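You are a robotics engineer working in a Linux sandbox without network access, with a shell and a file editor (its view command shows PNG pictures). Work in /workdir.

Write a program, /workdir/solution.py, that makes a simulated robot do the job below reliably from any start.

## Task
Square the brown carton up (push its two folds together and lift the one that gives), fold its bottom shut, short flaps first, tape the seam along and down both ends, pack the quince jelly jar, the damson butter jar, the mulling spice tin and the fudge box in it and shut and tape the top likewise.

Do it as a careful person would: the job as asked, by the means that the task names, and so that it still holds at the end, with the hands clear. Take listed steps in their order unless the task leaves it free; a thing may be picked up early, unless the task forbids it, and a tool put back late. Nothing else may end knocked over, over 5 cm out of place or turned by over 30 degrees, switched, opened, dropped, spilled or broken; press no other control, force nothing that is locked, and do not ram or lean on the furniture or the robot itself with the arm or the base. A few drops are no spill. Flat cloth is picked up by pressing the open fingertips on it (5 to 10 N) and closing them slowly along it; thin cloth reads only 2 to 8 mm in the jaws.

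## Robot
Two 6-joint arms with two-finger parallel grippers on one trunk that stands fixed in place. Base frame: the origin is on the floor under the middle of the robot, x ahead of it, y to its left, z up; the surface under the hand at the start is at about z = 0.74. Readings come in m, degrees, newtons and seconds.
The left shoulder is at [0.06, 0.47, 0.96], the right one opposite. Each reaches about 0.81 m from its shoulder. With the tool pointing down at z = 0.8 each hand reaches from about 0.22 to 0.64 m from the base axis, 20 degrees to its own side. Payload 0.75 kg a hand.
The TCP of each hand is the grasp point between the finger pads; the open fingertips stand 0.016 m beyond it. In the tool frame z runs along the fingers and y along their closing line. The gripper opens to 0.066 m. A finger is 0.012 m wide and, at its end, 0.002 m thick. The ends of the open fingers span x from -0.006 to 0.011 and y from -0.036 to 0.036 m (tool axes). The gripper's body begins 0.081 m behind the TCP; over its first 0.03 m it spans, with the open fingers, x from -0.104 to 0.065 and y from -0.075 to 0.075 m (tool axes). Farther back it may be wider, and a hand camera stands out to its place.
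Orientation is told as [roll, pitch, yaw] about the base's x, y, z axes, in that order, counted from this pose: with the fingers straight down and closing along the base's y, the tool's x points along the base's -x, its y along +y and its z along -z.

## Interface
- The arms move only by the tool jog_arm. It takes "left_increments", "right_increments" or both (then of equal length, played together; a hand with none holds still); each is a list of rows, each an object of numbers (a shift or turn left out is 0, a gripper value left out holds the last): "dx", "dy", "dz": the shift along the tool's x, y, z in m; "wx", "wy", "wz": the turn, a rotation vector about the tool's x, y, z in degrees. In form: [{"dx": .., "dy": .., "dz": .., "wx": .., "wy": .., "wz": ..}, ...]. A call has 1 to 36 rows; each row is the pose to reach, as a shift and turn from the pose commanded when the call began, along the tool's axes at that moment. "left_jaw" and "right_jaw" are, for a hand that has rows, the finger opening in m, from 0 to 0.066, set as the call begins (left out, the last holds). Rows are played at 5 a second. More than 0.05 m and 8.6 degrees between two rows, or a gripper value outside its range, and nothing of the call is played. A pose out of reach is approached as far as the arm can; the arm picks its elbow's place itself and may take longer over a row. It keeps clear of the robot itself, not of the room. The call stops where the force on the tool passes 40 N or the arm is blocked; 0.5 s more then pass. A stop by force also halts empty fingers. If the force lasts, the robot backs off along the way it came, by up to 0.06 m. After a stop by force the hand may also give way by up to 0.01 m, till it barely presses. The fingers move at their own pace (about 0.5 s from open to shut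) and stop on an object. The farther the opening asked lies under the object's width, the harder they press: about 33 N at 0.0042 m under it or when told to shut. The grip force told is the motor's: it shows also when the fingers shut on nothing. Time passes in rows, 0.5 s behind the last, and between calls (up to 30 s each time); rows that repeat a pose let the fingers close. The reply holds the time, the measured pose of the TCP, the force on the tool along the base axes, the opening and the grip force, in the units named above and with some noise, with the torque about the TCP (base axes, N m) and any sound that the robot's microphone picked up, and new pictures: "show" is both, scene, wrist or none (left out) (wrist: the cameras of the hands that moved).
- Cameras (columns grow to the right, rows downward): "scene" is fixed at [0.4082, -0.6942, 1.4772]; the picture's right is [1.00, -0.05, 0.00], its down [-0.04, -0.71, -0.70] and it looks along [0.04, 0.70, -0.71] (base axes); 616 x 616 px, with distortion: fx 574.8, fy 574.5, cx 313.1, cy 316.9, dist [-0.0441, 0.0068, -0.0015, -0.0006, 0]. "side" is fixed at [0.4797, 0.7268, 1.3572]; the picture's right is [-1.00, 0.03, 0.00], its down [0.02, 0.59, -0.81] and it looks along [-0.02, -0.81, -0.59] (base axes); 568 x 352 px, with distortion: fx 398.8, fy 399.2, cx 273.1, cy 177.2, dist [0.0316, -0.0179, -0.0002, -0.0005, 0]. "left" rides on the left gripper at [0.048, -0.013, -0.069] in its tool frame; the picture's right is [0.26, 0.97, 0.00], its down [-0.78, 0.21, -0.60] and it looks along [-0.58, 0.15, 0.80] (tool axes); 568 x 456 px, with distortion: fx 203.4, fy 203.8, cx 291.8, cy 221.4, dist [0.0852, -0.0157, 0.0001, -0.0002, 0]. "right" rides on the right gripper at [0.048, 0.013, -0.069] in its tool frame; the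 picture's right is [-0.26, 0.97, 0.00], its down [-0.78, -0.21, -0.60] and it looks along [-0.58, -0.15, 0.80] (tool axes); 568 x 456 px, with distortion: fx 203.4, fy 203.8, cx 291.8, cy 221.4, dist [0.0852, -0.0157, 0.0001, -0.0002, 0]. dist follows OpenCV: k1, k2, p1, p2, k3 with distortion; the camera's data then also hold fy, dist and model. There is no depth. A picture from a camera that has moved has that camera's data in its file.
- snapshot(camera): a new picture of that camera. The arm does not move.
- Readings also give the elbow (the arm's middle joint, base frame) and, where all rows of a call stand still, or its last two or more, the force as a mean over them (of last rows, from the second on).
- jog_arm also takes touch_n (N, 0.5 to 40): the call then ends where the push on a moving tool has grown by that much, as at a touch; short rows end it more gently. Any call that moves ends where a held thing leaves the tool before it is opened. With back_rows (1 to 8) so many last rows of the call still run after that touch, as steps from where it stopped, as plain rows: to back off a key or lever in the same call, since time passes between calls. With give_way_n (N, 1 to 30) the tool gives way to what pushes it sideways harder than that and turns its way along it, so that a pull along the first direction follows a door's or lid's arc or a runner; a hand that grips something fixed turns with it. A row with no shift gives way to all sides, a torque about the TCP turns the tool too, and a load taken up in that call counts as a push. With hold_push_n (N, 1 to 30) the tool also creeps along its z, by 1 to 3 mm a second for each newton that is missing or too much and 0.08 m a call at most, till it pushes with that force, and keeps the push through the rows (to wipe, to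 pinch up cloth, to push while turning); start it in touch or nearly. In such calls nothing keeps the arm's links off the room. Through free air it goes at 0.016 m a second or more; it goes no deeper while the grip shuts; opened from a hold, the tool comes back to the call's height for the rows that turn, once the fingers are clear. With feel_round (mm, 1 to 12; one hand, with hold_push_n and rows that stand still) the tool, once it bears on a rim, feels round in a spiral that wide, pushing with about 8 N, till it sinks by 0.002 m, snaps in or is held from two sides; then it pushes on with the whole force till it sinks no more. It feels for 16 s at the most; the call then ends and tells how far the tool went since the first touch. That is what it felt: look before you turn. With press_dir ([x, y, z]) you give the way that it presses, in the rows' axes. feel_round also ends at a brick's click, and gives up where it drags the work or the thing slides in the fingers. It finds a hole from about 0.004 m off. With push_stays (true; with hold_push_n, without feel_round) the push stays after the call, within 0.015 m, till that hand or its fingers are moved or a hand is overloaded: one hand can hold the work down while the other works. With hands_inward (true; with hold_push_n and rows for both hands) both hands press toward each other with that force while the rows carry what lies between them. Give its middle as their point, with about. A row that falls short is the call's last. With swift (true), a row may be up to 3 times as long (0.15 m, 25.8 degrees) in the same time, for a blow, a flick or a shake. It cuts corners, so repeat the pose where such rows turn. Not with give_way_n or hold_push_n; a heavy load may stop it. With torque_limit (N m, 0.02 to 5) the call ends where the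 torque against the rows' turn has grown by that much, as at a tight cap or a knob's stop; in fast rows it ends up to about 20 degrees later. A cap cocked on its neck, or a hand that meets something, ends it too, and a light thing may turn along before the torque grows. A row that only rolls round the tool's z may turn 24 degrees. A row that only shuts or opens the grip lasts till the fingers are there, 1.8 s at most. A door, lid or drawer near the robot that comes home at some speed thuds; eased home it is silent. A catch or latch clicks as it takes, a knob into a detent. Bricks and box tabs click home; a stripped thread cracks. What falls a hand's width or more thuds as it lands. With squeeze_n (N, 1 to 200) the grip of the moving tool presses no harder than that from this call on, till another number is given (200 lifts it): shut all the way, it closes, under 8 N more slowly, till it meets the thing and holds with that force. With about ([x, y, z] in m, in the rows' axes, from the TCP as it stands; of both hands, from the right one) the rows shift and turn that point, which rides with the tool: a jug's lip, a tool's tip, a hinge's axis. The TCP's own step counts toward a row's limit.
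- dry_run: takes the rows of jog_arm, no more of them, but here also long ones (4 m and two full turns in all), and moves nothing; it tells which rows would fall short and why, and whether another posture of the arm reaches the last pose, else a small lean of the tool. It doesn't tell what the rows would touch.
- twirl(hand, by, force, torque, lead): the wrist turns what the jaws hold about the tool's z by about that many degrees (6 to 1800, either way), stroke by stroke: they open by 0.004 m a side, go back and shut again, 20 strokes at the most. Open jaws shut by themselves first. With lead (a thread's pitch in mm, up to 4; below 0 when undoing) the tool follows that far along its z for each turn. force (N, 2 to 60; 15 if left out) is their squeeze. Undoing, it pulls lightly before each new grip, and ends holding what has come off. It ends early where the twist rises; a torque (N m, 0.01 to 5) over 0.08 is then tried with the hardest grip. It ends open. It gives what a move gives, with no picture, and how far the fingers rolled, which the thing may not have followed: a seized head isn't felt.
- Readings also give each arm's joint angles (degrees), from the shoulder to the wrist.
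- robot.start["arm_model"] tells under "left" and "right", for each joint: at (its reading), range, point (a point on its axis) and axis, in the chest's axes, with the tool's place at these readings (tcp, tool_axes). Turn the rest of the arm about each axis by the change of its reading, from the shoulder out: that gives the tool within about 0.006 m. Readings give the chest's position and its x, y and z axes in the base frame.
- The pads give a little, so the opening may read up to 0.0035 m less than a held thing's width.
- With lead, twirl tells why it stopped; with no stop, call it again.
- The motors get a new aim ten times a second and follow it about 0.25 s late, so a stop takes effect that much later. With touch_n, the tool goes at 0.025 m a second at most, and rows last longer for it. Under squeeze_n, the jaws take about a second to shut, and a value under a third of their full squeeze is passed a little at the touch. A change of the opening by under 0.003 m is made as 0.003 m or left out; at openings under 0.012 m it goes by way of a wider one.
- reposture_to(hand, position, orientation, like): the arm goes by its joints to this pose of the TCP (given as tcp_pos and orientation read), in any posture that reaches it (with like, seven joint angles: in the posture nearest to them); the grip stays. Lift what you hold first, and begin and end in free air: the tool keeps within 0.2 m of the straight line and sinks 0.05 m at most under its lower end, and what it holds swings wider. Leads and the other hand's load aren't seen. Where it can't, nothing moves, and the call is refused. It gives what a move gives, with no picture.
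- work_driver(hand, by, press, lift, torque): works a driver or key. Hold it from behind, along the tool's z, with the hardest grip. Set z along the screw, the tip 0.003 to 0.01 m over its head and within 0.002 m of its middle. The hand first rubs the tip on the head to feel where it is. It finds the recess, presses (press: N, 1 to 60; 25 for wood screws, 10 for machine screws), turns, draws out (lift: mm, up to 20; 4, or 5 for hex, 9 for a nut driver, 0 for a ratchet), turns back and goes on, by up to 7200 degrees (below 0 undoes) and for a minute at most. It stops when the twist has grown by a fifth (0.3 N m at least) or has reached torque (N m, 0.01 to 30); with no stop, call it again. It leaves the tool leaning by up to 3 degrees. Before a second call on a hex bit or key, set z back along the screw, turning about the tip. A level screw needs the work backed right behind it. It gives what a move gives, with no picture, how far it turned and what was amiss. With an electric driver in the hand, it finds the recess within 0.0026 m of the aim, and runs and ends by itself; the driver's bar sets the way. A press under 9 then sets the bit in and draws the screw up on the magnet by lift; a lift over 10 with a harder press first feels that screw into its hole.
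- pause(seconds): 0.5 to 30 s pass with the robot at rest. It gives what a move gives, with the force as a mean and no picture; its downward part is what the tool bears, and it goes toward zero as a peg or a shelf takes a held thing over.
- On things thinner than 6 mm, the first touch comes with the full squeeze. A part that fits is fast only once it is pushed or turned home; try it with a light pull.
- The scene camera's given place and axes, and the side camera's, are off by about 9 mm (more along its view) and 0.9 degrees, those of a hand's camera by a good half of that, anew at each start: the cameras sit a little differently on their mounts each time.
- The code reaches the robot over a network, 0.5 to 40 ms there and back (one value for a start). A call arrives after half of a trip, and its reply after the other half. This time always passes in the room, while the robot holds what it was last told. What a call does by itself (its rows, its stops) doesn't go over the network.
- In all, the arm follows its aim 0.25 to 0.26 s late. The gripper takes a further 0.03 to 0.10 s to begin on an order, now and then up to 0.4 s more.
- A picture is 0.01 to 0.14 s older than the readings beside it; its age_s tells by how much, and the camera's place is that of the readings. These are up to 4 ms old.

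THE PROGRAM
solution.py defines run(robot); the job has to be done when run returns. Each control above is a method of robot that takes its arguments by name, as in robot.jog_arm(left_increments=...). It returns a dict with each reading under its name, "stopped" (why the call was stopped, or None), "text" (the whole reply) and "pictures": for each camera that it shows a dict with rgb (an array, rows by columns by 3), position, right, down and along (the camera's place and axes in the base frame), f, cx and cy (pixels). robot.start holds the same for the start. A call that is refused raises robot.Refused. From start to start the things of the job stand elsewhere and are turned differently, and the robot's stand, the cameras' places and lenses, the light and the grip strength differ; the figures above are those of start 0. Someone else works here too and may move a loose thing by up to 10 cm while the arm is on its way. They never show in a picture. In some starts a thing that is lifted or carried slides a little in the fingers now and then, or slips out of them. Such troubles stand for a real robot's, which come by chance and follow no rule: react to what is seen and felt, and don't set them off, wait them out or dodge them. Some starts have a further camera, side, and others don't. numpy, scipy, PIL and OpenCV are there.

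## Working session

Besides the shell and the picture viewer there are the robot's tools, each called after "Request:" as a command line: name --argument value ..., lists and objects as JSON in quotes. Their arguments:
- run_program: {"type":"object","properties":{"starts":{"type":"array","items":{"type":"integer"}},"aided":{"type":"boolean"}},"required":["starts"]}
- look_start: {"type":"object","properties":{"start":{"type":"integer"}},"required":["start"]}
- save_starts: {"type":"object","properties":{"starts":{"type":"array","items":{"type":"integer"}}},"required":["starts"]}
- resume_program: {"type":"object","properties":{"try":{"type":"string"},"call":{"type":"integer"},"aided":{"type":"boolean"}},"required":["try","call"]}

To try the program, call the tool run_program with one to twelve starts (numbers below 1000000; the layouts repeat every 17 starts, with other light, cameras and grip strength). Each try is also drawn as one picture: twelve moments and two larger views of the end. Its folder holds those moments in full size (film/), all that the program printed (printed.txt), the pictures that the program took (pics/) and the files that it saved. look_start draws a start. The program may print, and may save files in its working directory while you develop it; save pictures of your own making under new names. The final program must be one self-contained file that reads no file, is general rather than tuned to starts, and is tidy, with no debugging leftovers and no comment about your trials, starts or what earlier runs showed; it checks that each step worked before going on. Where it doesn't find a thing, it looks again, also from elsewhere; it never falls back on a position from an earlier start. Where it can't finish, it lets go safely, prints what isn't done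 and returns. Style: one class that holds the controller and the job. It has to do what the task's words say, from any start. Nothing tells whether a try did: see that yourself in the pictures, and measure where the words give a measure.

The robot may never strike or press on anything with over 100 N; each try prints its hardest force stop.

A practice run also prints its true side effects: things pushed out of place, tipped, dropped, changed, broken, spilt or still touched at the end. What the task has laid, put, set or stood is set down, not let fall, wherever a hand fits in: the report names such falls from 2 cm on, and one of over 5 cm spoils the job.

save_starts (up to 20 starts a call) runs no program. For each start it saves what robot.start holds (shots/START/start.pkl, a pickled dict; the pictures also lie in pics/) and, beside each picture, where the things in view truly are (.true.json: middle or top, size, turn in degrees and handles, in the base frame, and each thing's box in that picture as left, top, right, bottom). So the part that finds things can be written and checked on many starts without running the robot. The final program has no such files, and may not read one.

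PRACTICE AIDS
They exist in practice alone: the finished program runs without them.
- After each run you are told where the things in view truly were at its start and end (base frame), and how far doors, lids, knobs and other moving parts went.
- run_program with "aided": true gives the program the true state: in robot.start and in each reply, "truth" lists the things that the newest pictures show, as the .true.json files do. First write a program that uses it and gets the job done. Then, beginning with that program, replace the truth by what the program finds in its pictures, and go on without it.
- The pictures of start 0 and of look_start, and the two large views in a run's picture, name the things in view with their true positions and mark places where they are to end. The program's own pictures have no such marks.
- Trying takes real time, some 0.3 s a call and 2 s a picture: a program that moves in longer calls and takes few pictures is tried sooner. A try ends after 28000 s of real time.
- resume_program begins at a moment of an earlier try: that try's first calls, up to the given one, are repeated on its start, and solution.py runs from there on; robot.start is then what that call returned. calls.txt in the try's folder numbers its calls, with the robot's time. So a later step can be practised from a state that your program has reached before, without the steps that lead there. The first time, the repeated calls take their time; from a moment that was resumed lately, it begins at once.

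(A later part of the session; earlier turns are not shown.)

```bash
cd /workdir; ls; ls src dev | head -100; wc -l src/*.py
```

```text
__pycache__
dev
pics
runs
shots
solution.py
src
src_v59
src_v61
src_v62
src_v63
start0
dev:
__pycache__
all.pkl
an1.py
an2.py
an3.py
an4.py
an5.py
an6.py
an7.py
an8.py
apex.py
batch.py
cam.py
cmp.py
col.py
crop.py
data.py
dfl.py
e1.py
e10.py
e11.py
e12.py
e13.py
e14.py
e15.py
e16.py
e17.py
e18.py
e19.py
e2.py
e20.py
e21.py
e22.py
e23.py
e24.py
e25.py
e26.py
e3.py
e4.py
e5.py
e6.py
e7.py
e8.py
e9.py
ex2.py
expo.py
ey.py
fake.py
final_v63.py
first.py
first2.py
fl.py
geo.py
gunfit.py
gunfit2.py
gv.py
hands.pkl
inside.py
jump.py
lg.sh
lib0.py
lk.py
mk.sh
mont.py
mv.py
nl.py
nw.py
nw2.py
ov.py
pk.py
reg.py
reg2.py
rep.pkl
replay.py
replay_all.py
s2.sh
s3.sh
seat.py
seat2.py
seatv.py
sh.sh
sq.py
st.py
st2.py
states.pkl
stress.py
tb.py
things.py
tv.py
wall.py
xt.py
xy.py
zc.py
zg.py

src:
a_eyes.py
a_math.py
b_motion.py
   262 src/a_eyes.py
   168 src/a_math.py
   192 src/b_motion.py
   322 src/c_sight.py
   841 src/d_job.py
     4 src/ed.py
   125 src/fake2.py
    14 src/t1.py
    11 src/t2.py
    24 src/unused.py
   224 src/w_dev.py
    31 src/wrap.py
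    26 src/x_flip.py
    36 src/x_pop.py
    19 src/x_sh.py
    58 src/x_tape.py
    16 src/z_final.py
  2373 total
```

```bash
cd /workdir/src; cat d_job.py | sed -n 1,520p
```

```text
    # ---------------------------------------------------------------- places on the carton

    def flat(self, along, across, height):
        """A point by the lying carton: along its tube and to the left of the panel that lies on the table."""
        return vec(*self.centre, 0) + rot_z(self.turn) @ vec(along, across, height)

    @property
    def opening(self):
        """The angle by which the lying carton's side walls have risen."""
        return 90 + self.skew if self.skew > -80 else 2

    def at(self, a, b, h):
        return vec(*self.centre, self.rim) + rot_z(self.turn) @ vec(a, b, h)

    def on_flap(self, side, angle, radius, along=0.0):
        """A point on the outside of a flap that is folded in by the angle."""
        hinge, drop = (0.108, 0.004) if side in (FAR, NEAR) else (0.0735, 0.0)
        return self.at(*rot_z(90 * side) @ vec(hinge - radius * sin(angle) + 0.002 * cos(angle), along,
                                               radius * cos(angle) + 0.002 * sin(angle) - drop))

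    def lookout(self, hand):
        """A pose clear of the work from which the hand's camera sees the standing carton."""
        side = 1 if hand == 'left' else -1
        axes = aim(-55 * side, 42)
        return vec(*self.centre, self.rim) - 0.27 * axes[:, 2], axes

    # ---------------------------------------------------------------- the job

    def attempt(self, action):
        """Runs an action and tells whether it went through."""
        try:
            action()
        except RuntimeError as trouble:
            print('Trying again, as', trouble)
            return False
        return True

    def retry(self, action, recover, tries=3):
        """Runs an action; after trouble it recovers and begins again."""
        for _ in range(tries - 1):
            if self.attempt(action):
                return
            recover()
        action()

    def back_off(self, hand):
        """Takes a hand straight up from the work; it opens first unless it holds something."""
        if not self.held[hand]:
            self.grip(hand, OPEN, squeeze_n=200)
        pose = self.pose(hand)
        self.move(**{hand: raised(pose, np.clip(0.96 - pose[0][2], 0.02, 0.14))})

    def way_off(self, hand):
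        """A hand's way off the standing carton: back along its fingers and up over the flaps."""
        point, axes = self.pose(hand)
        point = point - 0.02 * axes[:, 2]
        return [(point, axes), (vec(*point[:2], max(point[2], self.rim + 0.11)), axes)]

    def stand_back(self):
        """Takes both hands off the standing carton and finds it afresh."""
        self.move(**self.both(self.way_off))
        self.move(**self.both(self.lookout), swing=True)
        self.find_carton(shift=0.02, turn=8, shear=2)

    def survey(self):
        first = [self.view_of(name, self.robot.start['pictures'][name]) for name in self.cameras]
        self.move(left=(vec(0.34, 0.14, 1.04), aim(0, 14)), right=(vec(0.34, -0.4, 1.04), aim(0, 14)), swing=True)
        for hand in HANDS:
            self.repose(hand, self.goal[hand])
        second = self.shoot(*CAMERAS)
        for hand in HANDS:
            self.calibrate_mount([view for view in first + second if view['name'] == hand])
        self.centre = vec(0.42, -0.14)
        if not (self.see_carton(0.015, 4, 0.5, first, search=True)
                and self.see_carton(0.004, 1, 0.5, second, still=True)):
            self.find_carton(shift=0.02, shear=0.5)
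        self.move(left=(self.flat(-0.06, 0.32, 1.02), aim(0, 18)), right=(self.flat(-0.02, -0.38, 1.02), aim(0, 20)))
        self.look_twice(lambda: self.see_goods([view for view in first + second if view['name'] != 'right']), 'goods')
        self.look_twice(lambda: self.see_gun(self.flat(0.05, -0.39, 0)[:2], 0.2), 'tape gun')
        ahead = self.centre[0]
        self.bottom_place = vec(max(0.36, ahead - 0.085), -0.108), -22
        self.turning_x = max(0.335, ahead - 0.1)
        self.top_place = vec(max(0.385, ahead - 0.08), -0.13), -31

    def room_to_goods(self):
        return min((place - self.centre) @ rot_z(self.turn)[:2, 1] for place, _ in self.goods.values()) - 0.113

    def centre_carton(self):
        """Drags the flat carton to where both hands have room beside it."""
        least = 0.15 + 0.263 - (self.centre - self.gun[0][:2]) @ rot_z(self.turn)[:2, 1]
        most = self.room_to_goods() - 0.2
        way = vec(np.clip(0.42 - self.centre[0], -0.05, 0.02),
                  np.clip(-0.14 - self.centre[1], least, most) if least < most else (least + most) / 2, 0)
        if np.linalg.norm(way) < 0.015:
            return
        point, axes = self.flat(0, -0.075, TABLE + 0.012), aim(self.turn + 90, 15)
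        self.move(right=(point + vec(0, 0, 0.08), axes), right_jaw=OPEN, swing=True)
        self.move(right=(point + vec(0, 0, 0.014), axes))
        self.feel({'right': vec(0, 0, -0.004)}, 10)
        pressed = self.goal['right'][0] - vec(0, 0, 0.003)
        self.move(right=[(pressed, axes), (pressed + 1.1 * way + 0.008 * unit(way), axes)], step=0.01)
        self.move(right=(self.goal['right'][0] + vec(0, -0.1, 0.2), axes))
        self.centre = self.centre + way[:2]
        self.find_carton(shear=0.5)

    def leave_flat_carton(self):
        self.back_off('right')
        self.find_carton(shift=0.02, shear=0.5)

    def square_up(self):
        self.retry(self.centre_carton, self.leave_flat_carton)
        crease_heights = (0.0015, 0.001), (0.0003, 0.002), (0.003, 0.0), (0.001, -0.001), (0.002, 0.003)
        for number, heights in enumerate(crease_heights):
            if not self.attempt(lambda: self.push_folds(*heights) and self.raise_walls()):
                point, axes = self.pose('right')
                self.move(right=(point + rot_z(self.turn) @ vec(0, -0.08, 0.03), axes), step=0.015)
            self.move(left=raised(self.goal['left'], 0.1), right=raised(self.goal['right'], 0.1))
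            self.move(left=(self.flat(-0.06, 0.15, 1.04), aim(self.turn - 60, 30)), swing=True,
                      right=(self.flat(-0.1, -0.22, 1.04), aim(self.turn + 50, 30)))
            self.find_carton(shift=0.015, shear=8)
            if self.opening > (55 if number < 2 else 40):
                return
        raise RuntimeError('the carton does not open')

    def push_folds(self, left_height, right_height):
        """Pokes both folds at the height of their creases and lifts the right one; tells whether it gave."""
        _, inward, up = rot_z(self.turn).T
        left_axes, right_axes = aim(self.turn - 85, 35, -90), aim(self.turn + 90, 29)

        def beside(height):
            right_fold = -0.131 - 2 * HALF_WIDE * cos(self.opening)
            return {'left': (self.flat(-0.025, 0.126, TABLE + height), left_axes),
                    'right': (self.flat(-0.025, right_fold, TABLE + height + 0.005), right_axes)}

        self.move(**beside(0.08), left_jaw=0.0, right_jaw=0.0, swing=True)
        self.find_carton(shift=0.004, turn=1.5, shear=0.5 if self.opening < 8 else 2)
        self.move(**beside(0.016))
        if not self.feel({hand: -0.004 * up for hand in HANDS}, 14):
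            raise RuntimeError('the table is not where it was seen')
        left, right = (self.pose(hand)[0] for hand in HANDS)
        right = right + right_height * up + max(0, 2 * HALF_WIDE * sin(self.opening) - 0.01) * up
        self.move(left=(left + left_height * up, left_axes), right=(right, right_axes))
        self.move(left=(left + left_height * up - 0.018 * inward, left_axes),
                  right=(right + 0.012 * inward, right_axes), step=0.01)
        for _ in range(12):
            self.move(right=(self.goal['right'][0] + 0.006 * inward, right_axes))
            press = -self.lag('right') @ inward
            slid = (self.pose('right')[0] - right) @ inward > 0.03 + press
            force = np.linalg.norm(self.reading['right_wrist_force'])
            if slid or press > (0.022 if self.opening < 8 else 0.005) or force > 30:
                break
        if slid:
            self.move(right=(self.goal['right'][0] - 0.03 * inward, right_axes))
            return False
        if self.opening >= 8:
            return True
        start, span = self.goal['right'][0], np.linalg.norm(self.pose('left')[0] - self.pose('right')[0])
        arc = [(start + 0.35 * (sin(angle) * up + (1 - cos(angle)) * inward), right_axes) for angle in sweep(0, 12, 1)]
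        self.move(right=arc)
        if np.linalg.norm(self.pose('left')[0] - self.pose('right')[0]) < span - 0.007:
            return True
        self.move(right=arc[::-2] + [(start - 0.04 * inward, right_axes)])
        self.move(left=(left + 0.005 * up, left_axes))
        return False

    def raise_walls(self):
        """Swings the right fold over the left hand's fingertips, bending the creases past square."""
        turn, along, (_, inward, up) = self.turn, rot_z(self.turn)[:2, 0], rot_z(self.turn).T
        stop, fold = self.goal['left'][0], self.pose('right')[0] - 0.006 * self.pose('right')[1][:, 0]
        start = np.degrees(np.arcsin((fold[2] - self.pose('left')[0][2]) / (2 * HALF_WIDE)))
        hinge = fold + 0.152 * (cos(start) * inward - sin(start) * up)
        away = np.clip(0.24 - self.room_to_goods(), 0, 0.07)

        def shift(angle):
            return -away * np.clip((angle - 70) / 12, 0, 1) * inward

        def right_pose(angle):
            """The fingers lean over the rising fold and cover it like a roof, so that it cannot ride up."""
            axes = aim(turn + 90, np.interp(angle, (30, 50, 78, 105, 125), (29, 22, -14, -14, 8)))
            radius = np.interp(angle, (30, 50, 72, 88), (0.144, 0.147, 0.147, 0.15))
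            depth = np.interp(angle, (72, 88), (0, 0.01))
            corner = hinge + shift(angle) + radius * (sin(angle) * up - cos(angle) * inward)
            return corner + axes @ vec(0.006 + 0.3 * depth, 0, depth), axes

        def left_pose(angle):
            height = np.interp(angle, (30, 60, 75, 90, 105, 135), (0, 0.003, 0.02, 0.045, 0.05, 0.045))
            out = np.interp(angle, (30, 60), (0, 0.005)) - height * cos(angle) / sin(angle)
            return (stop + shift(angle) + height * up + out * inward,
                    aim(turn - 85, np.interp(angle, (75, 100), (35, 62)), np.interp(angle, (70, 86), (-90, 0))))

        def spring_back(angle):
            """Notes where the tube will lie when it is let go from this angle."""
            self.centre = (hinge + shift(angle) + HALF_LONG * inward)[:2] + (self.centre - hinge[:2]) @ along * along
            self.skew = max(angle - 68, 3) - 90

        for angles in (sweep(start, 70, 4)[1:], sweep(70, 86, 1.05)[1:], sweep(86, 116, 3.5)[1:]):
            self.move(right=[right_pose(angle) for angle in angles], left=[left_pose(angle) for angle in angles])
            spring_back(angles[-1])
        for angle in (121, 125, 129, 133, 137):
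            self.move(right=right_pose(angle), left=left_pose(angle))
            if self.lag('right') @ (up - inward) > 0.009:
                break
        spring_back(133)
        angles, axes = sweep(angle - 10, 88), right_pose(125)[1]
        back = [(right_pose(angle)[0], axes) for angle in angles]
        self.move(right=back + [(back[-1][0] - 0.105 * inward + 0.003 * up, axes)],
                  left=[left_pose(max(angle, 110)) for angle in angles])

    def on_roof(self, along, tilt, height):
        """The right hand's pose with the fingers round the lying tube's upper wall."""
        return (self.flat(along, -2 * HALF_WIDE * cos(self.opening) + 0.01,
                          TABLE + 0.005 + 2 * HALF_WIDE * sin(self.opening) + height), aim(self.turn, tilt, -90))

    def lift_tube(self):
        self.move(right=self.on_roof(-0.15, 50, 0.1), right_jaw=OPEN, swing=True)
        self.find_carton(shift=0.004, turn=1.5, shear=2)
        self.move(right=[self.on_roof(-0.145, 56, 0.012), self.on_roof(-0.1, 60, 0.012)], step=0.02)
        self.centre[0] = max(self.centre[0], 0.375)
        self.move(right=[self.on_roof(-0.06, 70, 0.012), self.on_roof(-0.033, 85, 0.008)], step=0.016)
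        self.take('right', 'carton', 0.001, 0.008)
        self.move(right=raised(self.goal['right'], 0.98 - self.goal['right'][0][2]))

    def leave_tube(self):
        """Draws the open fingers out of the lying tube and looks for it again."""
        self.release('right', OPEN)
        height = max(0.012, self.pose('right')[0][2] - self.on_roof(0, 0, 0)[0][2])
        self.move(right=[self.on_roof(-0.1, 60, height), self.on_roof(-0.145, 56, height),
                         self.on_roof(-0.15, 50, 0.12)])
        self.find_carton(shift=0.02, turn=8, shear=8)

    def stand_up(self):
        """Pinches the upper wall, stands the tube bottom up and shears it square."""
        self.retry(self.lift_tube, self.leave_tube)
        pitched = self.turn + 90
        self.centre, self.turn = self.bottom_place
        self.rim = RIM_UPSIDE_DOWN

        def hanging(azimuth, height):
            return self.at(0, 0, height) + rot_z(azimuth) @ vec(0, -HALF_WIDE, 0), aim(azimuth, 0)

        self.move(right=[(vec(0.45, -0.17, 0.99), aim(pitched, 0)), hanging(pitched + 25, 0.05),
                         hanging(180 + self.turn, 0.028)],
                  left=[(self.at(-0.2, 0.14, 0.15), aim(self.turn - 15, 35)),
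                        (self.at(-0.22, -0.01, 0.13), aim(self.turn, 50))], swing=True)
        self.move(right=hanging(180 + self.turn, -0.003), step=0.006, squeeze_n=6)
        self.feel({'right': vec(0, 0, -0.005)}, 10)
        self.move(right=raised(self.pose('right'), -0.004), squeeze_n=200)
        self.skew = -self.skew
        self.centre = self.at(-HALF_WIDE * sin(self.skew), HALF_WIDE * (1 - cos(self.skew)), 0)[:2]
        self.find_carton(shear=7)
        self.shear_square()
        self.release('right', 0.05)
        axes = aim(180 + self.turn, 0)
        self.move(right=[(self.at(0, 0.07, 0.04), lean(self.turn + 90, 8, axes)),
                         (self.at(0, 0.06, 0.1), lean(self.turn + 90, 18, axes)),
                         (self.at(0.02, 0, 0.14), lean(self.turn + 90, 15, aim(self.turn + 130, 0)))])

    def shear_square(self):
        """Pushes the near flap's end while the right hand holds the left wall, a little past square."""
        for depth in (-0.092, -0.078):
            axes = aim(self.turn, 50)
            self.centre = self.at(HALF_WIDE * sin(self.skew), HALF_WIDE * (cos(self.skew) - 1), 0)[:2]
            self.move(left=[(self.at(-0.2, -0.035, 0.07), axes), (self.at(-0.19, -0.035, 0.015), axes),
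                            (self.at(-0.15, -0.035, 0.015), axes)], left_jaw=0.0)
            self.move(left=(self.at(depth, -0.035, 0.015), axes), step=0.012)
            self.move(left=(self.at(-0.135, -0.035, 0.015), axes), step=0.006)
            self.move(left=[(self.at(-0.16, -0.035, 0.015), axes), (self.at(-0.19, -0.02, 0.08), axes)], left_jaw=0.04)
            self.skew = 5
            self.expect(NEAR, 0, 5)
            self.find_carton(shift=0.008, shear=6)
            if self.skew < 9:
                return

    def shut_flaps(self):
        def fold_all():
            self.trap_short_flaps()
            self.fold_right_flap()
            self.hold_seam()

        self.retry(fold_all, self.free_short_flaps, 4)

    def trap_short_flaps(self):
        """Folds the short flaps and then the left one far enough to keep them down."""
        self.find_carton(shift=0.008, shear=5)
        self.fold_short_flaps()
        for first, last in ((self.meet_left_flap(), 40), (46, 72)):
            self.move(left=[self.on_left_flap(angle) for angle in sweep(first, last, 6)])
            if np.linalg.norm(self.lag('left')) > (0.018 if last == 40 else 0.03):
                raise RuntimeError('a short flap is in the way')
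        for side, angle, doubt in ((FAR, 80, 10), (NEAR, 80, 10), (LEFT, 64, 8)):
            self.expect(side, angle, doubt)

    def free_short_flaps(self):
        """Turns the left flap back out of the short flaps' way, and takes both hands off."""
        if self.held['left']:
            self.move(left=[self.pinch(angle) for angle in sweep(20, -25, 8)])
            self.release('left', 0.04)
            self.move(left=[self.pinch(-15, 0.06), self.pinch(-10, 0.085, 0.03)])
        self.move(**self.both(self.way_off))
        for side, angle in ((FAR, 45), (NEAR, 45), (LEFT, -5), (RIGHT, min(self.flaps[RIGHT], 20))):
            self.expect(side, angle, 20)

    def fold_short_flaps(self):
        """Folds the far flap, which braces the tube, then the near one; the right hand's fingers end on both."""
        upright, left_axes = aim(self.turn, 0, -90), aim(self.turn, 50)

        def far(angle):
            """The sloping back of a finger bears on the flap's edge, which hardly pushes the carton."""
            axes = aim(self.turn, np.interp(angle, (65, 104), (40, 0)), -90)
            depth = np.interp(angle, (0, 55, 65), (0.035, 0.022, 0))
            edge = self.on_flap(FAR, angle, np.interp(angle, (55, 65), (FLAP, 0.052)))
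            return edge + axes @ vec(0, -0.036 - 0.466 * depth, depth), axes

        def near(angle):
            return self.on_flap(NEAR, angle, np.interp(angle, (60, 100), (0.054, 0.045))), left_axes

        start = min(self.flaps[FAR], 40) - 12
        self.move(right=raised(far(start), 0.04), right_jaw=OPEN,
                  left=(self.at(-0.19, 0.03, 0.06), left_axes), left_jaw=0.04, swing=True)
        self.find_carton(shift=0.004, turn=2)
        self.move(right=[far(angle) for angle in sweep(start, 104, 7)] + [(self.at(0.0785, 0, -0.021), upright)],
                  left=(self.at(-0.135, 0, -0.01), left_axes), step=0.02)
        self.move(left=[near(angle) for angle in sweep(min(self.flaps[NEAR], 40) - 20, 103)], step=0.02)
        self.move(right=[(self.at(*place), upright) for place in ((0.086, 0, 0), (0.086, 0, 0.07))])
        self.expect(FAR, 50, 12)
        self.expect(NEAR, 100, 6)
        self.see_carton(shear=4)
        upright = aim(self.turn, 0, -90)
        self.move(right=(self.at(0.04, -0.012, 0.062), upright))
        way_down = (0.019, -0.015, 0.034), (0.005, -0.02, 0.005), (0.002, -0.028, -0.025)
        self.move(right=[(self.at(*place), upright) for place in way_down], step=0.012)
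        self.move(left=(self.at(-0.17, 0, 0.06), left_axes))
        self.expect(FAR, 100, 8)

    def pinch(self, angle, back=0.0, height=0.0):
        """The left hand's pose on the near end of the left flap."""
        return (self.on_flap(LEFT, angle, 0.054, 0.08 + back) + vec(0, 0, height),
                from_rotvec(rot_z(self.turn)[:, 0] * angle) @ aim(self.turn, 80))

    def push(self, hand, angle):
        """A hand's pose on the outside of the long flap on its side; it comes from below one that hangs out."""
        side = 1 if hand == 'left' else -1
        axes = aim(-80, 70) if hand == 'left' else aim(max(self.turn + 90, 68), 55)
        if angle < -30:
            b, h = (np.interp(angle, (-60, -30), ends) for ends in ((0.17, 0.105), (0, 0.03)))
            return self.at(-0.04, side * b, h), axes
        radius = np.interp(angle, (-30, 30, 90), (0.05, 0.056, 0.046))
        return self.on_flap(LEFT if side > 0 else RIGHT, angle, radius, 0.05 if side > 0 else -0.04), axes

    def on_left_flap(self, angle):
        return self.pinch(angle, 0, -0.005) if self.held['left'] else self.push('left', angle)

    def meet_left_flap(self):
        """The empty carton's flap is pinched, as a push would shove the carton away; gives the angle to go on from."""
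        if self.rim == RIM_UPRIGHT:
            start = max(self.flaps[LEFT] - 30, -60)
            self.move(left=[(self.at(-0.12, 0.16, 0.11), aim(-60, 45)), raised(self.push('left', start), 0.08)],
                      left_jaw=0.02, swing=True)
            self.see_carton(0.005, 2)
            return start
        self.move(left=self.pinch(self.flaps[LEFT], 0.085, 0.01), left_jaw=0.05, swing=True)
        self.see_carton(0.008, 4)
        self.move(left=[self.pinch(self.flaps[LEFT], 0.06), self.pinch(self.flaps[LEFT])])
        self.take('left', 'left flap', 0.001, 0.008)
        return self.flaps[LEFT]

    def fold_right_flap(self):
        """Pushes it over while the left hand holds the left one, and then holds it near the far end."""
        start = max(self.flaps[RIGHT] - 30, -60)
        point, axes = self.push('right', start)
        self.move(right=(self.at(0.0, -0.035, 0.11), lean(self.turn + 90, 15, aim(self.turn, 0, -90))))
        self.move(right=[(self.at(-0.02, -0.15, 0.11), aim(max(self.turn + 90, 72), 35)),
                         (point + rot_z(self.turn) @ vec(0, -0.02, 0), axes)])
        self.see_carton(0.008, 4)
        self.move(right=[self.push('right', angle) for angle in sweep(start, 95)])
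        self.move(right=[(self.at(0.045, -0.032, h), axes) for h in (-0.004, -0.012)], right_jaw=0.03)

    def hold_seam(self):
        """Presses both long flaps down with the left hand's open fingers, one on each."""
        axes = aim(self.turn, 50)

        def push(angle):
            finger = self.on_flap(LEFT, angle, np.interp(angle, (50, 90), (0.055, 0.04)), 0.02)
            return finger - rot_z(self.turn) @ vec(0, 0.034, 0), axes

        if self.held['left']:
            self.held['left'] = None
            self.move(left=self.pinch(55), left_jaw=0.014, hold=1)
            self.move(left=[self.pinch(45, 0.07), self.pinch(30, 0.09, 0.05)])
        else:
            self.move(left=[self.push('left', 40), raised(self.push('left', 0), 0.06)])
        self.move(left=(self.at(-0.13, 0.03, 0.11), axes), left_jaw=OPEN, swing=True)
        for side, angle, doubt in ((FAR, 92, 3), (NEAR, 92, 3), (LEFT, 30, 15), (RIGHT, 90, 3)):
            self.expect(side, angle, doubt)
        self.see_carton(0.008, 4)
        start = self.flaps[LEFT] - 15
        self.move(left=[raised(push(start), 0.04)] + [push(angle) for angle in sweep(start, 90)]
                  + [(self.at(-0.02, 0, -0.035), axes)], step=0.02)
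        self.move(right=(self.at(0.05, -0.07, 0.07), self.goal['right'][1]))
        self.move(right=self.lookout('right'), swing=True)
        self.check_shut()

    def check_shut(self):
        """Looks for a long flap that stands open, and then measures the shut carton."""
        views = self.shoot(*CAMERAS)
        self.flaps[:], self.flap_doubt[:] = 91, (1, 25, 1, 25)
        self.see_carton(0.008, 4, 2, views, search=True)
        if min(self.flaps[LEFT], self.flaps[RIGHT]) < 60:
            raise RuntimeError('a long flap stands open')
        self.flaps[:], self.flap_doubt[:] = 91, 1

    # ---------------------------------------------------------------- taping

    def gun_grip(self, droop, height=0.0):
        """The right hand's pose on the gun at its resting place, the handle lifted so that the head droops."""
        middle, yaw = self.gun
        head = vec(0.15, 0, -0.025)
        point = middle + rot_z(yaw) @ (head + rot_y(droop) @ (GUN_GRIP - head))
        return point + vec(0, 0, height - TCP_TO_TIP), aim(yaw, 0, 180)

    def gun_pose(self, a, h, tilt, b=0.0):
        """The right hand's pose for the roller's middle at a, b, h, the handle tilted toward the near end."""
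        gun = rot_z(self.turn) @ rot_y(-tilt) @ np.array([[0, 1, 0], [0, 0, -1], [-1, 0, 0]])
        middle, seated = gun_in_hand(self.gun_seat)
        axes = gun @ seated.T
        return self.at(a, b, h) - gun @ GUN_ROLLER - axes @ middle, axes

    def roller(self):
        """The roller's a, b and h."""
        (point, axes), (middle, seated) = self.pose('right'), gun_in_hand(self.gun_seat)
        return (point + axes @ (middle + seated @ GUN_ROLLER) - self.at(0, 0, 0)) @ rot_z(self.turn)

    def find_gun(self):
        self.look_twice(lambda: self.see_gun(self.gun[0][:2], 0.13), 'tape gun')

    def over_gun(self):
        point, axes = self.gun_grip(0, 0.16)
        return point + rot_z(self.gun[1]) @ vec(0.025, 0, 0), lean(self.gun[1], 8, axes)

    def suit_gun_to_wrist(self):
        """The wrist has a dead sector; there the jaws turn the gun by a few degrees as they shut."""
        middle, yaw = self.gun
        grip = middle + rot_z(yaw) @ GUN_GRIP
        toward = np.degrees(np.arctan2(grip[1] - SHOULDER['right'][1], grip[0] - SHOULDER['right'][0]))
        if abs(yaw - toward) < 10:
            yaw = toward + (10 if yaw - toward > -3 else -10)
        self.gun = grip - rot_z(yaw) @ GUN_GRIP, yaw

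    def take_gun(self):
        self.suit_gun_to_wrist()
        self.move(right=self.over_gun(), right_jaw=OPEN, swing=True)
        self.find_gun()
        self.suit_gun_to_wrist()
        self.move(right=self.gun_grip(0, 0.07), swing=True)
        self.move(right=[self.gun_grip(0, 0.04), self.gun_grip(0)], step=0.018)
        self.take('right', 'tape gun', 0.015, 0.035, hold=4, squeeze_n=10)
        self.move(right=[self.gun_grip(droop) for droop in sweep(4, GUN_DROOP, 4)])
        self.grip('right', 0.0, squeeze_n=200)
        self.gun_lifted = True
        self.move(right=self.gun_grip(GUN_DROOP, 0.07))
        self.see_gun_in_hand()

    def fetch_gun(self):
        self.retry(self.take_gun, self.drop_gun_grip)

    def drop_gun_grip(self):
        """After trouble the gun is laid down, to be taken afresh."""
        if self.gun_lifted:
            self.lay_gun_down()
        self.release('right', OPEN, squeeze_n=200)
        self.back_off('right')

    def lay_gun_down(self):
        if self.gun_lifted:
            self.move(right=self.gun_grip(GUN_DROOP, 0.09), swing=True)
            self.gun_lifted = False
            lowering = [self.gun_grip(droop) for droop in sweep(GUN_DROOP, 0, 5)]
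            self.move(right=[self.gun_grip(GUN_DROOP, 0.02)] + lowering, step=0.02)
        self.release('right', OPEN)

    def put_gun_back(self):
        self.retry(self.lay_gun_down, lambda: self.back_off('right'))
        self.move(right=[self.gun_grip(0, 0.07), self.over_gun()], swing=True)
        self.find_gun()

    def lay_tape(self):
        self.retry(self.stroke, self.break_off_stroke)
        self.lift_gun(left=[raised(self.goal['left'], 0.09), self.lookout('left')])
        if self.rips:
            raise RuntimeError('the tape has not parted')
        self.check_shut()

    def stroke(self):
        """Lays one strip: up the far wall, along the seam and down the near wall."""
        if not self.gun_lifted:
            self.fetch_gun()
        self.move(right=[self.gun_pose(0.13, 0.06, 14, -0.14), self.gun_pose(0.143, 0.045, 14)], swing=True)
        self.see_gun_in_hand()
        self.rips = 0
        self.tape_far_wall()
        self.tape_seam()
        self.tape_near_wall()

    def lift_gun(self, **other_hand):
        """Takes the gun off the carton and aside, which parts a tape that is not yet cut."""
        a, _, h = self.roller()
        a, tilt = (-0.16, 38) if a < -0.11 else (0.143 if a > 0.11 else a, 14)
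        self.move(right=self.gun_pose(a, h + 0.015, tilt), step=0.012)
        self.move(right=[self.gun_pose(a, 0.07, tilt), self.gun_pose(-0.02, 0.08, 15, -0.17)], **other_hand)

    def break_off_stroke(self):
        if self.gun_lifted:
            self.lift_gun()
        else:
            self.back_off('right')
        self.find_carton(shear=1.5)

    def tape_far_wall(self):
        """The handle stands upright at first, or the gun's side plate would keep the roller off the wall."""
```

```bash
cd /workdir/src; sed -n 520,841p d_job.py
```

```text
        """The handle stands upright at first, or the gun's side plate would keep the roller off the wall."""
        self.move(right=[self.gun_pose(0.143, h, 14, 0.003) for h in (0.045, -0.055)], step=0.02)
        self.move(right=self.gun_pose(0.118, -0.055, 9, 0.003), step=0.01)
        for a in (0.1, 0.094, 0.088):
            self.move(right=self.gun_pose(a, -0.055, 3, 0.003), step=0.006, hold=1)
            if self.rips:
                break
        for h, tilt in ((-0.045, 4), (-0.035, 6), (-0.025, 8), (-0.015, 10), (-0.005, 12)):
            self.move(right=self.gun_pose(min(a, 0.094), h, tilt, 0.003), step=0.004)
        if self.rips < 2:
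            raise RuntimeError('the tape did not take on the far wall')

    def tape_seam(self):
        """Rolls over the far edge, and along the seam till the roller drops off the near edge."""
        before = self.rips
        over_edge = (0.1, 0.012), (0.095, 0.014), (0.085, 0), (0.05, -0.004)
        self.move(right=[self.gun_pose(a, h, 10, 0.002) for a, h in over_edge], step=0.008)
        if self.rips <= before:
            raise RuntimeError('the tape did not take on the seam')
        self.see_gun_in_hand()
        b = 0.003 - np.clip(self.roller()[1], -0.01, 0.01)
        self.hold_beside_seam()
        self.move(right=[self.gun_pose(-0.02, -0.008, 10, b), self.gun_pose(-0.1, -0.008, 12, b + 0.003)], step=0.012)
        press = self.lag('right')[2]
        for a in np.arange(-0.112, -0.16, -0.008):
            self.move(right=self.gun_pose(a, -0.008, 14, b + 0.005))
            if self.lag('right')[2] < press - 0.005:
                break
        if self.rips < before + 3:
            raise RuntimeError('the tape ran off the seam')

    def hold_beside_seam(self):
        """The left hand makes way for the gun and holds the carton down by its left edge."""
        axes = aim(self.turn - 70, 55)
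        if np.linalg.norm(to_rotvec(axes.T @ self.goal['left'][1])) > 30:
            self.move(left=(self.at(-0.04, 0, 0.05), aim(self.turn, 50)))
            self.move(left=[(self.at(-0.08, 0.07, 0.06), aim(self.turn - 30, 30)), (self.at(0, 0.06, 0.04), axes)],
                      swing=True)
            self.move(left=[(self.at(0, 0.052, 0.004), axes), (self.at(-0.003, 0.063, -0.028), axes)],
                      left_jaw=0.04, step=0.018)

    def on_near_wall(self, a, h, tilt=64):
        return self.gun_pose(a, h, tilt, 0.005)

    def tape_near_wall(self):
        """Each rip tells of 2 cm laid. The gun turns in the jaws as it presses, so it is seen anew each time."""
        self.move(right=[self.on_near_wall(-0.135, -0.004, 30), self.on_near_wall(-0.14, 0.002, 60)], step=0.012)
        before, laid = self.rips, 0
        for attempt in range(3):
            self.see_gun_in_hand()
            first = 0.004 * attempt - 0.003 - 0.02 * laid
            a = self.press_near_wall(first)
            for h in sweep(first, -0.05, 0.009):
                self.move(right=self.on_near_wall(a, h), step=0.0035)
                laid = max(laid, self.rips - before)
                if laid in (0, 3) or self.rips < before:
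                    break
            if laid > 2 or self.rips < before:
                break
            self.move(right=self.on_near_wall(-0.135, h), step=0.012)
        if laid < 2:
            raise RuntimeError('the tape did not take on the near wall')
        self.cut_tape(a, h)

    def press_near_wall(self, h):
        """Presses the roller in till the tape takes, short of sliding the carton; gives the a to roll down at."""
        before = self.rips
        self.move(right=self.on_near_wall(-0.135, h), step=0.012)
        for a in (-0.115, -0.109, -0.104, -0.099, -0.094):
            self.move(right=self.on_near_wall(a, h), step=0.005, hold=1)
            if self.rips != before or self.lag('right') @ rot_z(self.turn)[:, 0] < -0.012:
                break
        return a + 0.002

    def cut_tape(self, a, h):
        """Rocks the gun back till its blade bites."""
        for tilt in (50, 42):
            if self.rips:
                self.move(right=self.on_near_wall(a, h, tilt), hold=1)

    # ---------------------------------------------------------------- turning over and packing

    def clamp(self, hand, gap, h, pitch, spin, roll=0.0):
        """The pose of a hand at a long wall, `gap` off it, rolled about the line between the hands."""
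        side = 1 if hand == 'left' else -1
        axes = from_rotvec(rot_z(self.turn)[:, 1] * roll) @ aim(self.turn - 90 * side, 90 - pitch, spin)
        return self.at(0, side * (0.0785 + gap), h), axes

    def both(self, poses_of):
        return {hand: poses_of(hand) for hand in HANDS}

    def squeeze(self, lag):
        """Steps the hands toward each other till they are held off by the lag; gives their goals' gap to the walls."""
        across = rot_z(self.turn)[:, 1]
        for _ in range(10):
            self.move(left=(self.goal['left'][0] - 0.004 * across, self.goal['left'][1]),
                      right=(self.goal['right'][0] + 0.004 * across, self.goal['right'][1]))
            held_off = (self.lag('left') - self.lag('right')) @ across
            if held_off > lag or (held_off > lag / 2 and -across @ self.reading['right_wrist_force'] > 11):
                return (self.goal['left'][0] - self.goal['right'][0]) @ across / 2 - 0.0785
        raise RuntimeError('the carton is not between the hands')

    def carry(self, place, turn, poses_of, parts):
        """Moves the carton between the hands to a place; poses_of(hand, part of the way) tells how they hold it."""
        centre, start, poses = self.centre, self.turn, {hand: [] for hand in HANDS}
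        for part in np.linspace(0, 1, parts + 1)[1:]:
            self.centre, self.turn = centre + (place - centre) * part, start + (turn - start) * part
            for hand in HANDS:
                poses[hand].append(poses_of(hand, part))
        self.move(**poses)

    def turn_over(self):
        if self.rim == RIM_UPSIDE_DOWN:
            self.move(right=self.lookout('right'), swing=True)
            self.find_carton(shear=1.5)
            self.slide_to_lane()
            self.roll_over()
        self.move(left=(self.at(0, 0.25, 0.16), aim(-90, 35)), swing=True)

    def slide_to_lane(self):
        """Slides the carton to where level hands keep clear of the goods and the gun, and turns it straight."""
        self.move(**self.both(lambda hand: self.clamp(hand, 0.05, 0.04, 45, 180)),
                  left_jaw=OPEN, right_jaw=OPEN, swing=True)
        self.find_carton(shift=0.004, turn=2, shear=1)
        self.move(**self.both(lambda hand: [self.clamp(hand, gap, -0.045, 40, 180) for gap in (0.03, 0.008)]))
        gap = self.squeeze(0.006)
        least, most = self.gun[0][1] + 0.33, self.nearest_goods() - 0.34
        lane = np.clip(self.centre[1], least, most) if least < most else (least + most) / 2
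        self.carry(self.centre, 0, lambda hand, part: self.clamp(hand, gap, -0.045, 40, 180), 5)
        lane = max(lane, 0.22 - np.sqrt(0.585 ** 2 - (self.centre[0] - SHOULDER['left'][0]) ** 2))
        self.carry(vec(self.centre[0], lane), 0,
                   lambda hand, part: self.clamp(hand, gap, -0.045, 40 - 15 * part ** 2, 180), 8)
        self.move(**self.both(lambda hand: self.clamp(hand, 0.014, -0.045, 25, 180)))

    def roll_over(self):
        """Only the pads grip card, so the hands lie almost level while they clamp the carton and roll it."""
        def pose(hand, h, pitch, roll=0.0):
            return self.clamp(hand, gap, h, pitch, 180, 6 - roll)

        self.see_carton(shear=1)
        gap, h = 0.007, -0.055
        self.move(**self.both(lambda hand: pose(hand, h, 10)), left_jaw=0.04, right_jaw=0.04)
        gap = self.squeeze(0.016)
        top, low = 0.94 - self.rim, TABLE + 0.003 - h - self.rim
        self.carry(vec(self.turning_x, self.centre[1]), 0,
                   lambda hand, part: pose(hand, h + (top - h) * part ** 0.6, 10 - 5 * part), 8)
        self.carry(self.centre, 0, lambda hand, part: pose(hand, top, 5 - 10 * part, 180 * part), 32)
        self.carry(self.centre, 0, lambda hand, part: pose(hand, top + (low - top) * part, -5 - 9 * part, 180), 12)
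        self.rim, self.skew, self.flaps[:], self.flap_doubt[:], gap = RIM_UPRIGHT, -self.skew, 0, 3, 0.004
        self.move(**self.both(lambda hand: pose(hand, -0.035, -25, 180)), step=0.008)
        self.move(**self.both(lambda hand: [self.clamp(hand, 0.035, -0.02, 40, 0), self.clamp(hand, 0.08, 0.1, 50, 0)]),
                  left_jaw=OPEN, right_jaw=OPEN)
        self.find_carton()

    def spread_flaps(self):
        """Bends both long flaps outward at once, to make room for the hand."""
        def inside(hand, angle, height=0.0):
            side = 1 if hand == 'left' else -1
            axes = lean(self.turn - 90 * side, np.interp(angle, (0, 60), (24, 4)), aim(self.turn, 0))
            finger = self.on_flap(LEFT if side > 0 else RIGHT, -angle, 0.052) + vec(0, 0, height)
            return finger + 0.033 * side * axes[:, 1], axes

        self.shift_sideways(-0.142, 1)
        self.move(**self.both(lambda hand: inside(hand, -15, 0.06)), left_jaw=OPEN, right_jaw=OPEN, swing=True)
        self.find_carton(shift=0.004, turn=2, shear=1)
        for side in (LEFT, RIGHT):
            self.expect(side, -30, 25)
        self.move(**self.both(lambda hand: [inside(hand, -15, 0.06), inside(hand, -15)]
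                              + [inside(hand, angle) for angle in sweep(0, 112, 8)]))
        self.move(**self.both(lambda hand: [inside(hand, 80), inside(hand, 50, 0.02), inside(hand, 40, 0.09)]))
        self.move(left=(self.at(0, 0.22, 0.2), aim(-90, 25)), right=self.clamp('right', 0.1, 0.12, 45, 0), swing=True)
        for side in (LEFT, RIGHT):
            self.expect(side, -55, 12)
        self.find_carton(shear=1)
        self.flap_doubt[:] = 2

    def shift_sideways(self, least, most):
        """Pushes the upright carton left, or hooks it right, with the right hand's open fingers at its right wall."""
        if least <= self.centre[1] <= most:
            return
        pushing = self.centre[1] < least
        way_in = (((0.1, 0.02, 35), (0.075, -0.02, 30), (0.012, -0.045, 27)) if pushing
                  else ((-0.03, 0.06, 70), (-0.03, -0.022, 75)))
        self.move(right=[self.clamp('right', *pose, 0) for pose in way_in], right_jaw=OPEN)
        self.turn, self.centre = 0, vec(self.centre[0], least + 0.008 if pushing else most - 0.008)
        self.move(right=self.clamp('right', 0 if pushing else -0.004, *way_in[-1][1:], 0), step=0.014)
        self.move(right=[self.clamp('right', *pose, 0) for pose in way_in[::-1] + ((0.1, 0.12, 45),)])
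        self.find_carton(shear=1)

    def nearest_goods(self):
        return min(place[1] for place, _ in self.goods.values())

    def grasp_pose(self, name, azimuth, tilt, height=0.0):
        return vec(*self.goods[name][0], BOARD + GOODS[name] - GRIP_DEPTH[name] + height), aim(azimuth, tilt)

    def pick(self, name, tilt):
        azimuth = self.choose_azimuth(name)
        self.shift_sideways(-1, self.goods[name][0][1] - 0.21)
        self.move(left=self.grasp_pose(name, azimuth, tilt, 0.13), left_jaw=OPEN, swing=True)
        self.look_twice(lambda: self.see_good(name), name)
        self.move(left=self.grasp_pose(name, azimuth, tilt, 0.06))
        self.look_twice(lambda: self.see_good(name), name)
        self.move(left=[self.grasp_pose(name, azimuth, tilt, 0.04), self.grasp_pose(name, azimuth, tilt)], step=0.015)
        self.take('left', name, 0.036, 0.06, hold=4, squeeze_n=12 if name == 'fudge box' else 200)
        self.move(left=self.grasp_pose(name, azimuth, tilt, 0.2 - GOODS[name]))

    def choose_azimuth(self, name):
        place, yaw = self.goods[name]
        toward = np.degrees(np.arctan2(*(place - SHOULDER['left'][:2])[::-1]))
        others = [other[0] - place for key, other in self.goods.items() if key != name]
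        if name == 'fudge box':
            options = [yaw - 90, yaw + 90]
        elif others:
            nearest = min(others, key=np.linalg.norm)
            options = np.degrees(np.arctan2(nearest[1], nearest[0])) + np.arange(45, 360, 90)
        else:
            options = [toward]
        return min(options, key=lambda azimuth: abs((azimuth - toward + 180) % 360 - 180))

    def place(self, name, a, b, azimuth, tilt, tip):
        def pose(a, b, lift):
            axes = lean(self.turn, tip * np.clip((0.14 - lift) / 0.05, 0, 1), aim(self.turn + azimuth, tilt))
            height = FLOOR - self.rim + GOODS[name] - GRIP_DEPTH[name] + 0.026 * sin(tip) + lift
            return self.at(a, b, height), lean(self.turn - 90, np.interp(lift, (0.02, 0.1), (0, 10)), axes)

        lane = SHOULDER['left'][1] - np.sqrt(0.595 ** 2 - (self.centre[0] - 0.06) ** 2)
        self.shift_sideways(lane - 0.008, lane + 0.012)
        self.check_held(name)
        self.move(left=pose(0, 0.14, 0.165), swing=True)
        self.find_carton(shift=0.005, turn=2, shear=1)
        way = [pose(a * 0.3, 0.06, 0.145), pose(a * 0.6, b * 0.4 + 0.01, 0.105), pose(a, b, 0.05)]
        self.move(left=way, step=0.02)
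        self.move(left=pose(a, b, 0.004), step=0.012)
        self.check_held(name)
        if self.lag('left')[2] > 0.017:
            raise RuntimeError(f'the {name} does not go down to the floor of the carton')
        self.release('left', 0.063)
        self.move(left=way[::-1])
        self.look_twice(lambda: self.see_packed(name, a, b), name)
        del self.goods[name]
        self.move(left=pose(0, 0.14, 0.165))
        self.find_carton(shift=0.005, turn=2, shear=1)

    def check_held(self, name):
        if self.held['left'] != name or self.width('left') < 0.036:
            self.held['left'] = None
            raise RuntimeError(f'the {name} slipped out of the fingers')

    def pack(self, name, a, b, azimuth, tilt, tip=0.0):
        """Sets a thing down at a, b, the fingers tilted toward an azimuth and tipped toward the far wall."""
        def pick_and_place():
            if name in self.goods:
                if not self.held['left']:
                    self.pick(name, tilt)
                self.place(name, a, b, azimuth, tilt, tip)

        self.retry(pick_and_place, lambda: self.back_off('left'), 4)

    def after_tow(self, way):
        """The carton's centre and turn after its far right corner has been pulled along a straight way."""
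        corner, turn = vec(0.106, -0.071, 0), self.turn
        for _ in range(10):
            turn += np.degrees(np.cross(rot_z(turn) @ corner, way / 10)[2] / 0.023)
        return (self.at(*corner) + way - rot_z(turn) @ corner)[:2], turn

    def miss_of_top_place(self, place):
        (centre, turn), (best_centre, best_turn) = place, self.top_place
        return np.linalg.norm(np.r_[(centre - best_centre) / vec(0.01, 0.02), (turn - best_turn) / 3])

    def slide_to_top_place(self):
        """Tows the carton by its far right corner to where its top can be taped; it turns as it trails."""
        def corner(inset, h):
            return self.at(0.102 - inset, inset - 0.068, h), aim(self.turn + 20, 18, -20)

        self.move(right=corner(0.025, 0.09), right_jaw=0.0, left=(self.at(-0.03, 0.22, 0.18), aim(-70, 35)), swing=True)
        self.find_carton(shift=0.005, turn=2, shear=1)
        self.move(right=[corner(0.02, 0.04), corner(0.015, -0.025), corner(0, -0.025)])
        self.centre, self.turn = min((self.after_tow(vec(x, y, 0)) for x in np.arange(-0.04, 0.08, 0.005)
                                      for y in np.arange(-0.2, -0.05, 0.005)), key=self.miss_of_top_place)
        self.move(right=corner(-0.004, -0.025), step=0.012)
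        self.move(right=[corner(0.015, -0.025), corner(0.025, 0.1)])
        self.find_carton(shift=0.015, turn=8, shear=1)

    def finish(self):
        self.move(right=self.lookout('right'), swing=True)
        self.check_shut()

    def steps(self):
        def patient(step):
            return partial(self.retry, step, self.stand_back)

        taping = [('fetch the tape gun', self.fetch_gun), ('tape the seam', self.lay_tape),
                  ('put the gun back', self.put_gun_back)]
        packing = [(f'pack the {name}', partial(self.pack, name, *place)) for name, place in PACKING.items()]
        return [('find the things', self.survey), ('square the carton up', self.square_up),
                ('stand it bottom up', self.stand_up), ('fold the bottom shut', self.shut_flaps), *taping,
                ('turn it over', patient(self.turn_over)), ('spread the top flaps', patient(self.spread_flaps)),
                *packing, ('slide the carton', patient(self.slide_to_top_place)),
                ('fold the top shut', self.shut_flaps), *taping, ('finish', self.finish)]

    def set_down(self, hand):
        """Puts down what a hand holds: the gun and the goods where they came from, the carton where it is."""
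        name = self.held[hand]
        if name == 'tape gun':
            if self.gun_lifted and abs(self.roller()[1]) < 0.1:
                self.lift_gun()
            self.lay_gun_down()
        elif name in GOODS:
            self.back_off(hand)
            self.move(**{hand: raised(self.taken_at[hand], 0.16)}, swing=True)
            self.move(**{hand: raised(self.taken_at[hand], 0.002)}, step=0.015)
        elif name == 'carton':
            self.feel({hand: vec(0, 0, -0.008)}, 20)
        self.held[hand] = None

    def let_go(self):
        for hand in HANDS[::-1]:
            try:
                self.set_down(hand)
                self.back_off(hand)
            except RuntimeError as trouble:
                print(f'The {hand} hand is not clear, as {trouble}.')
```

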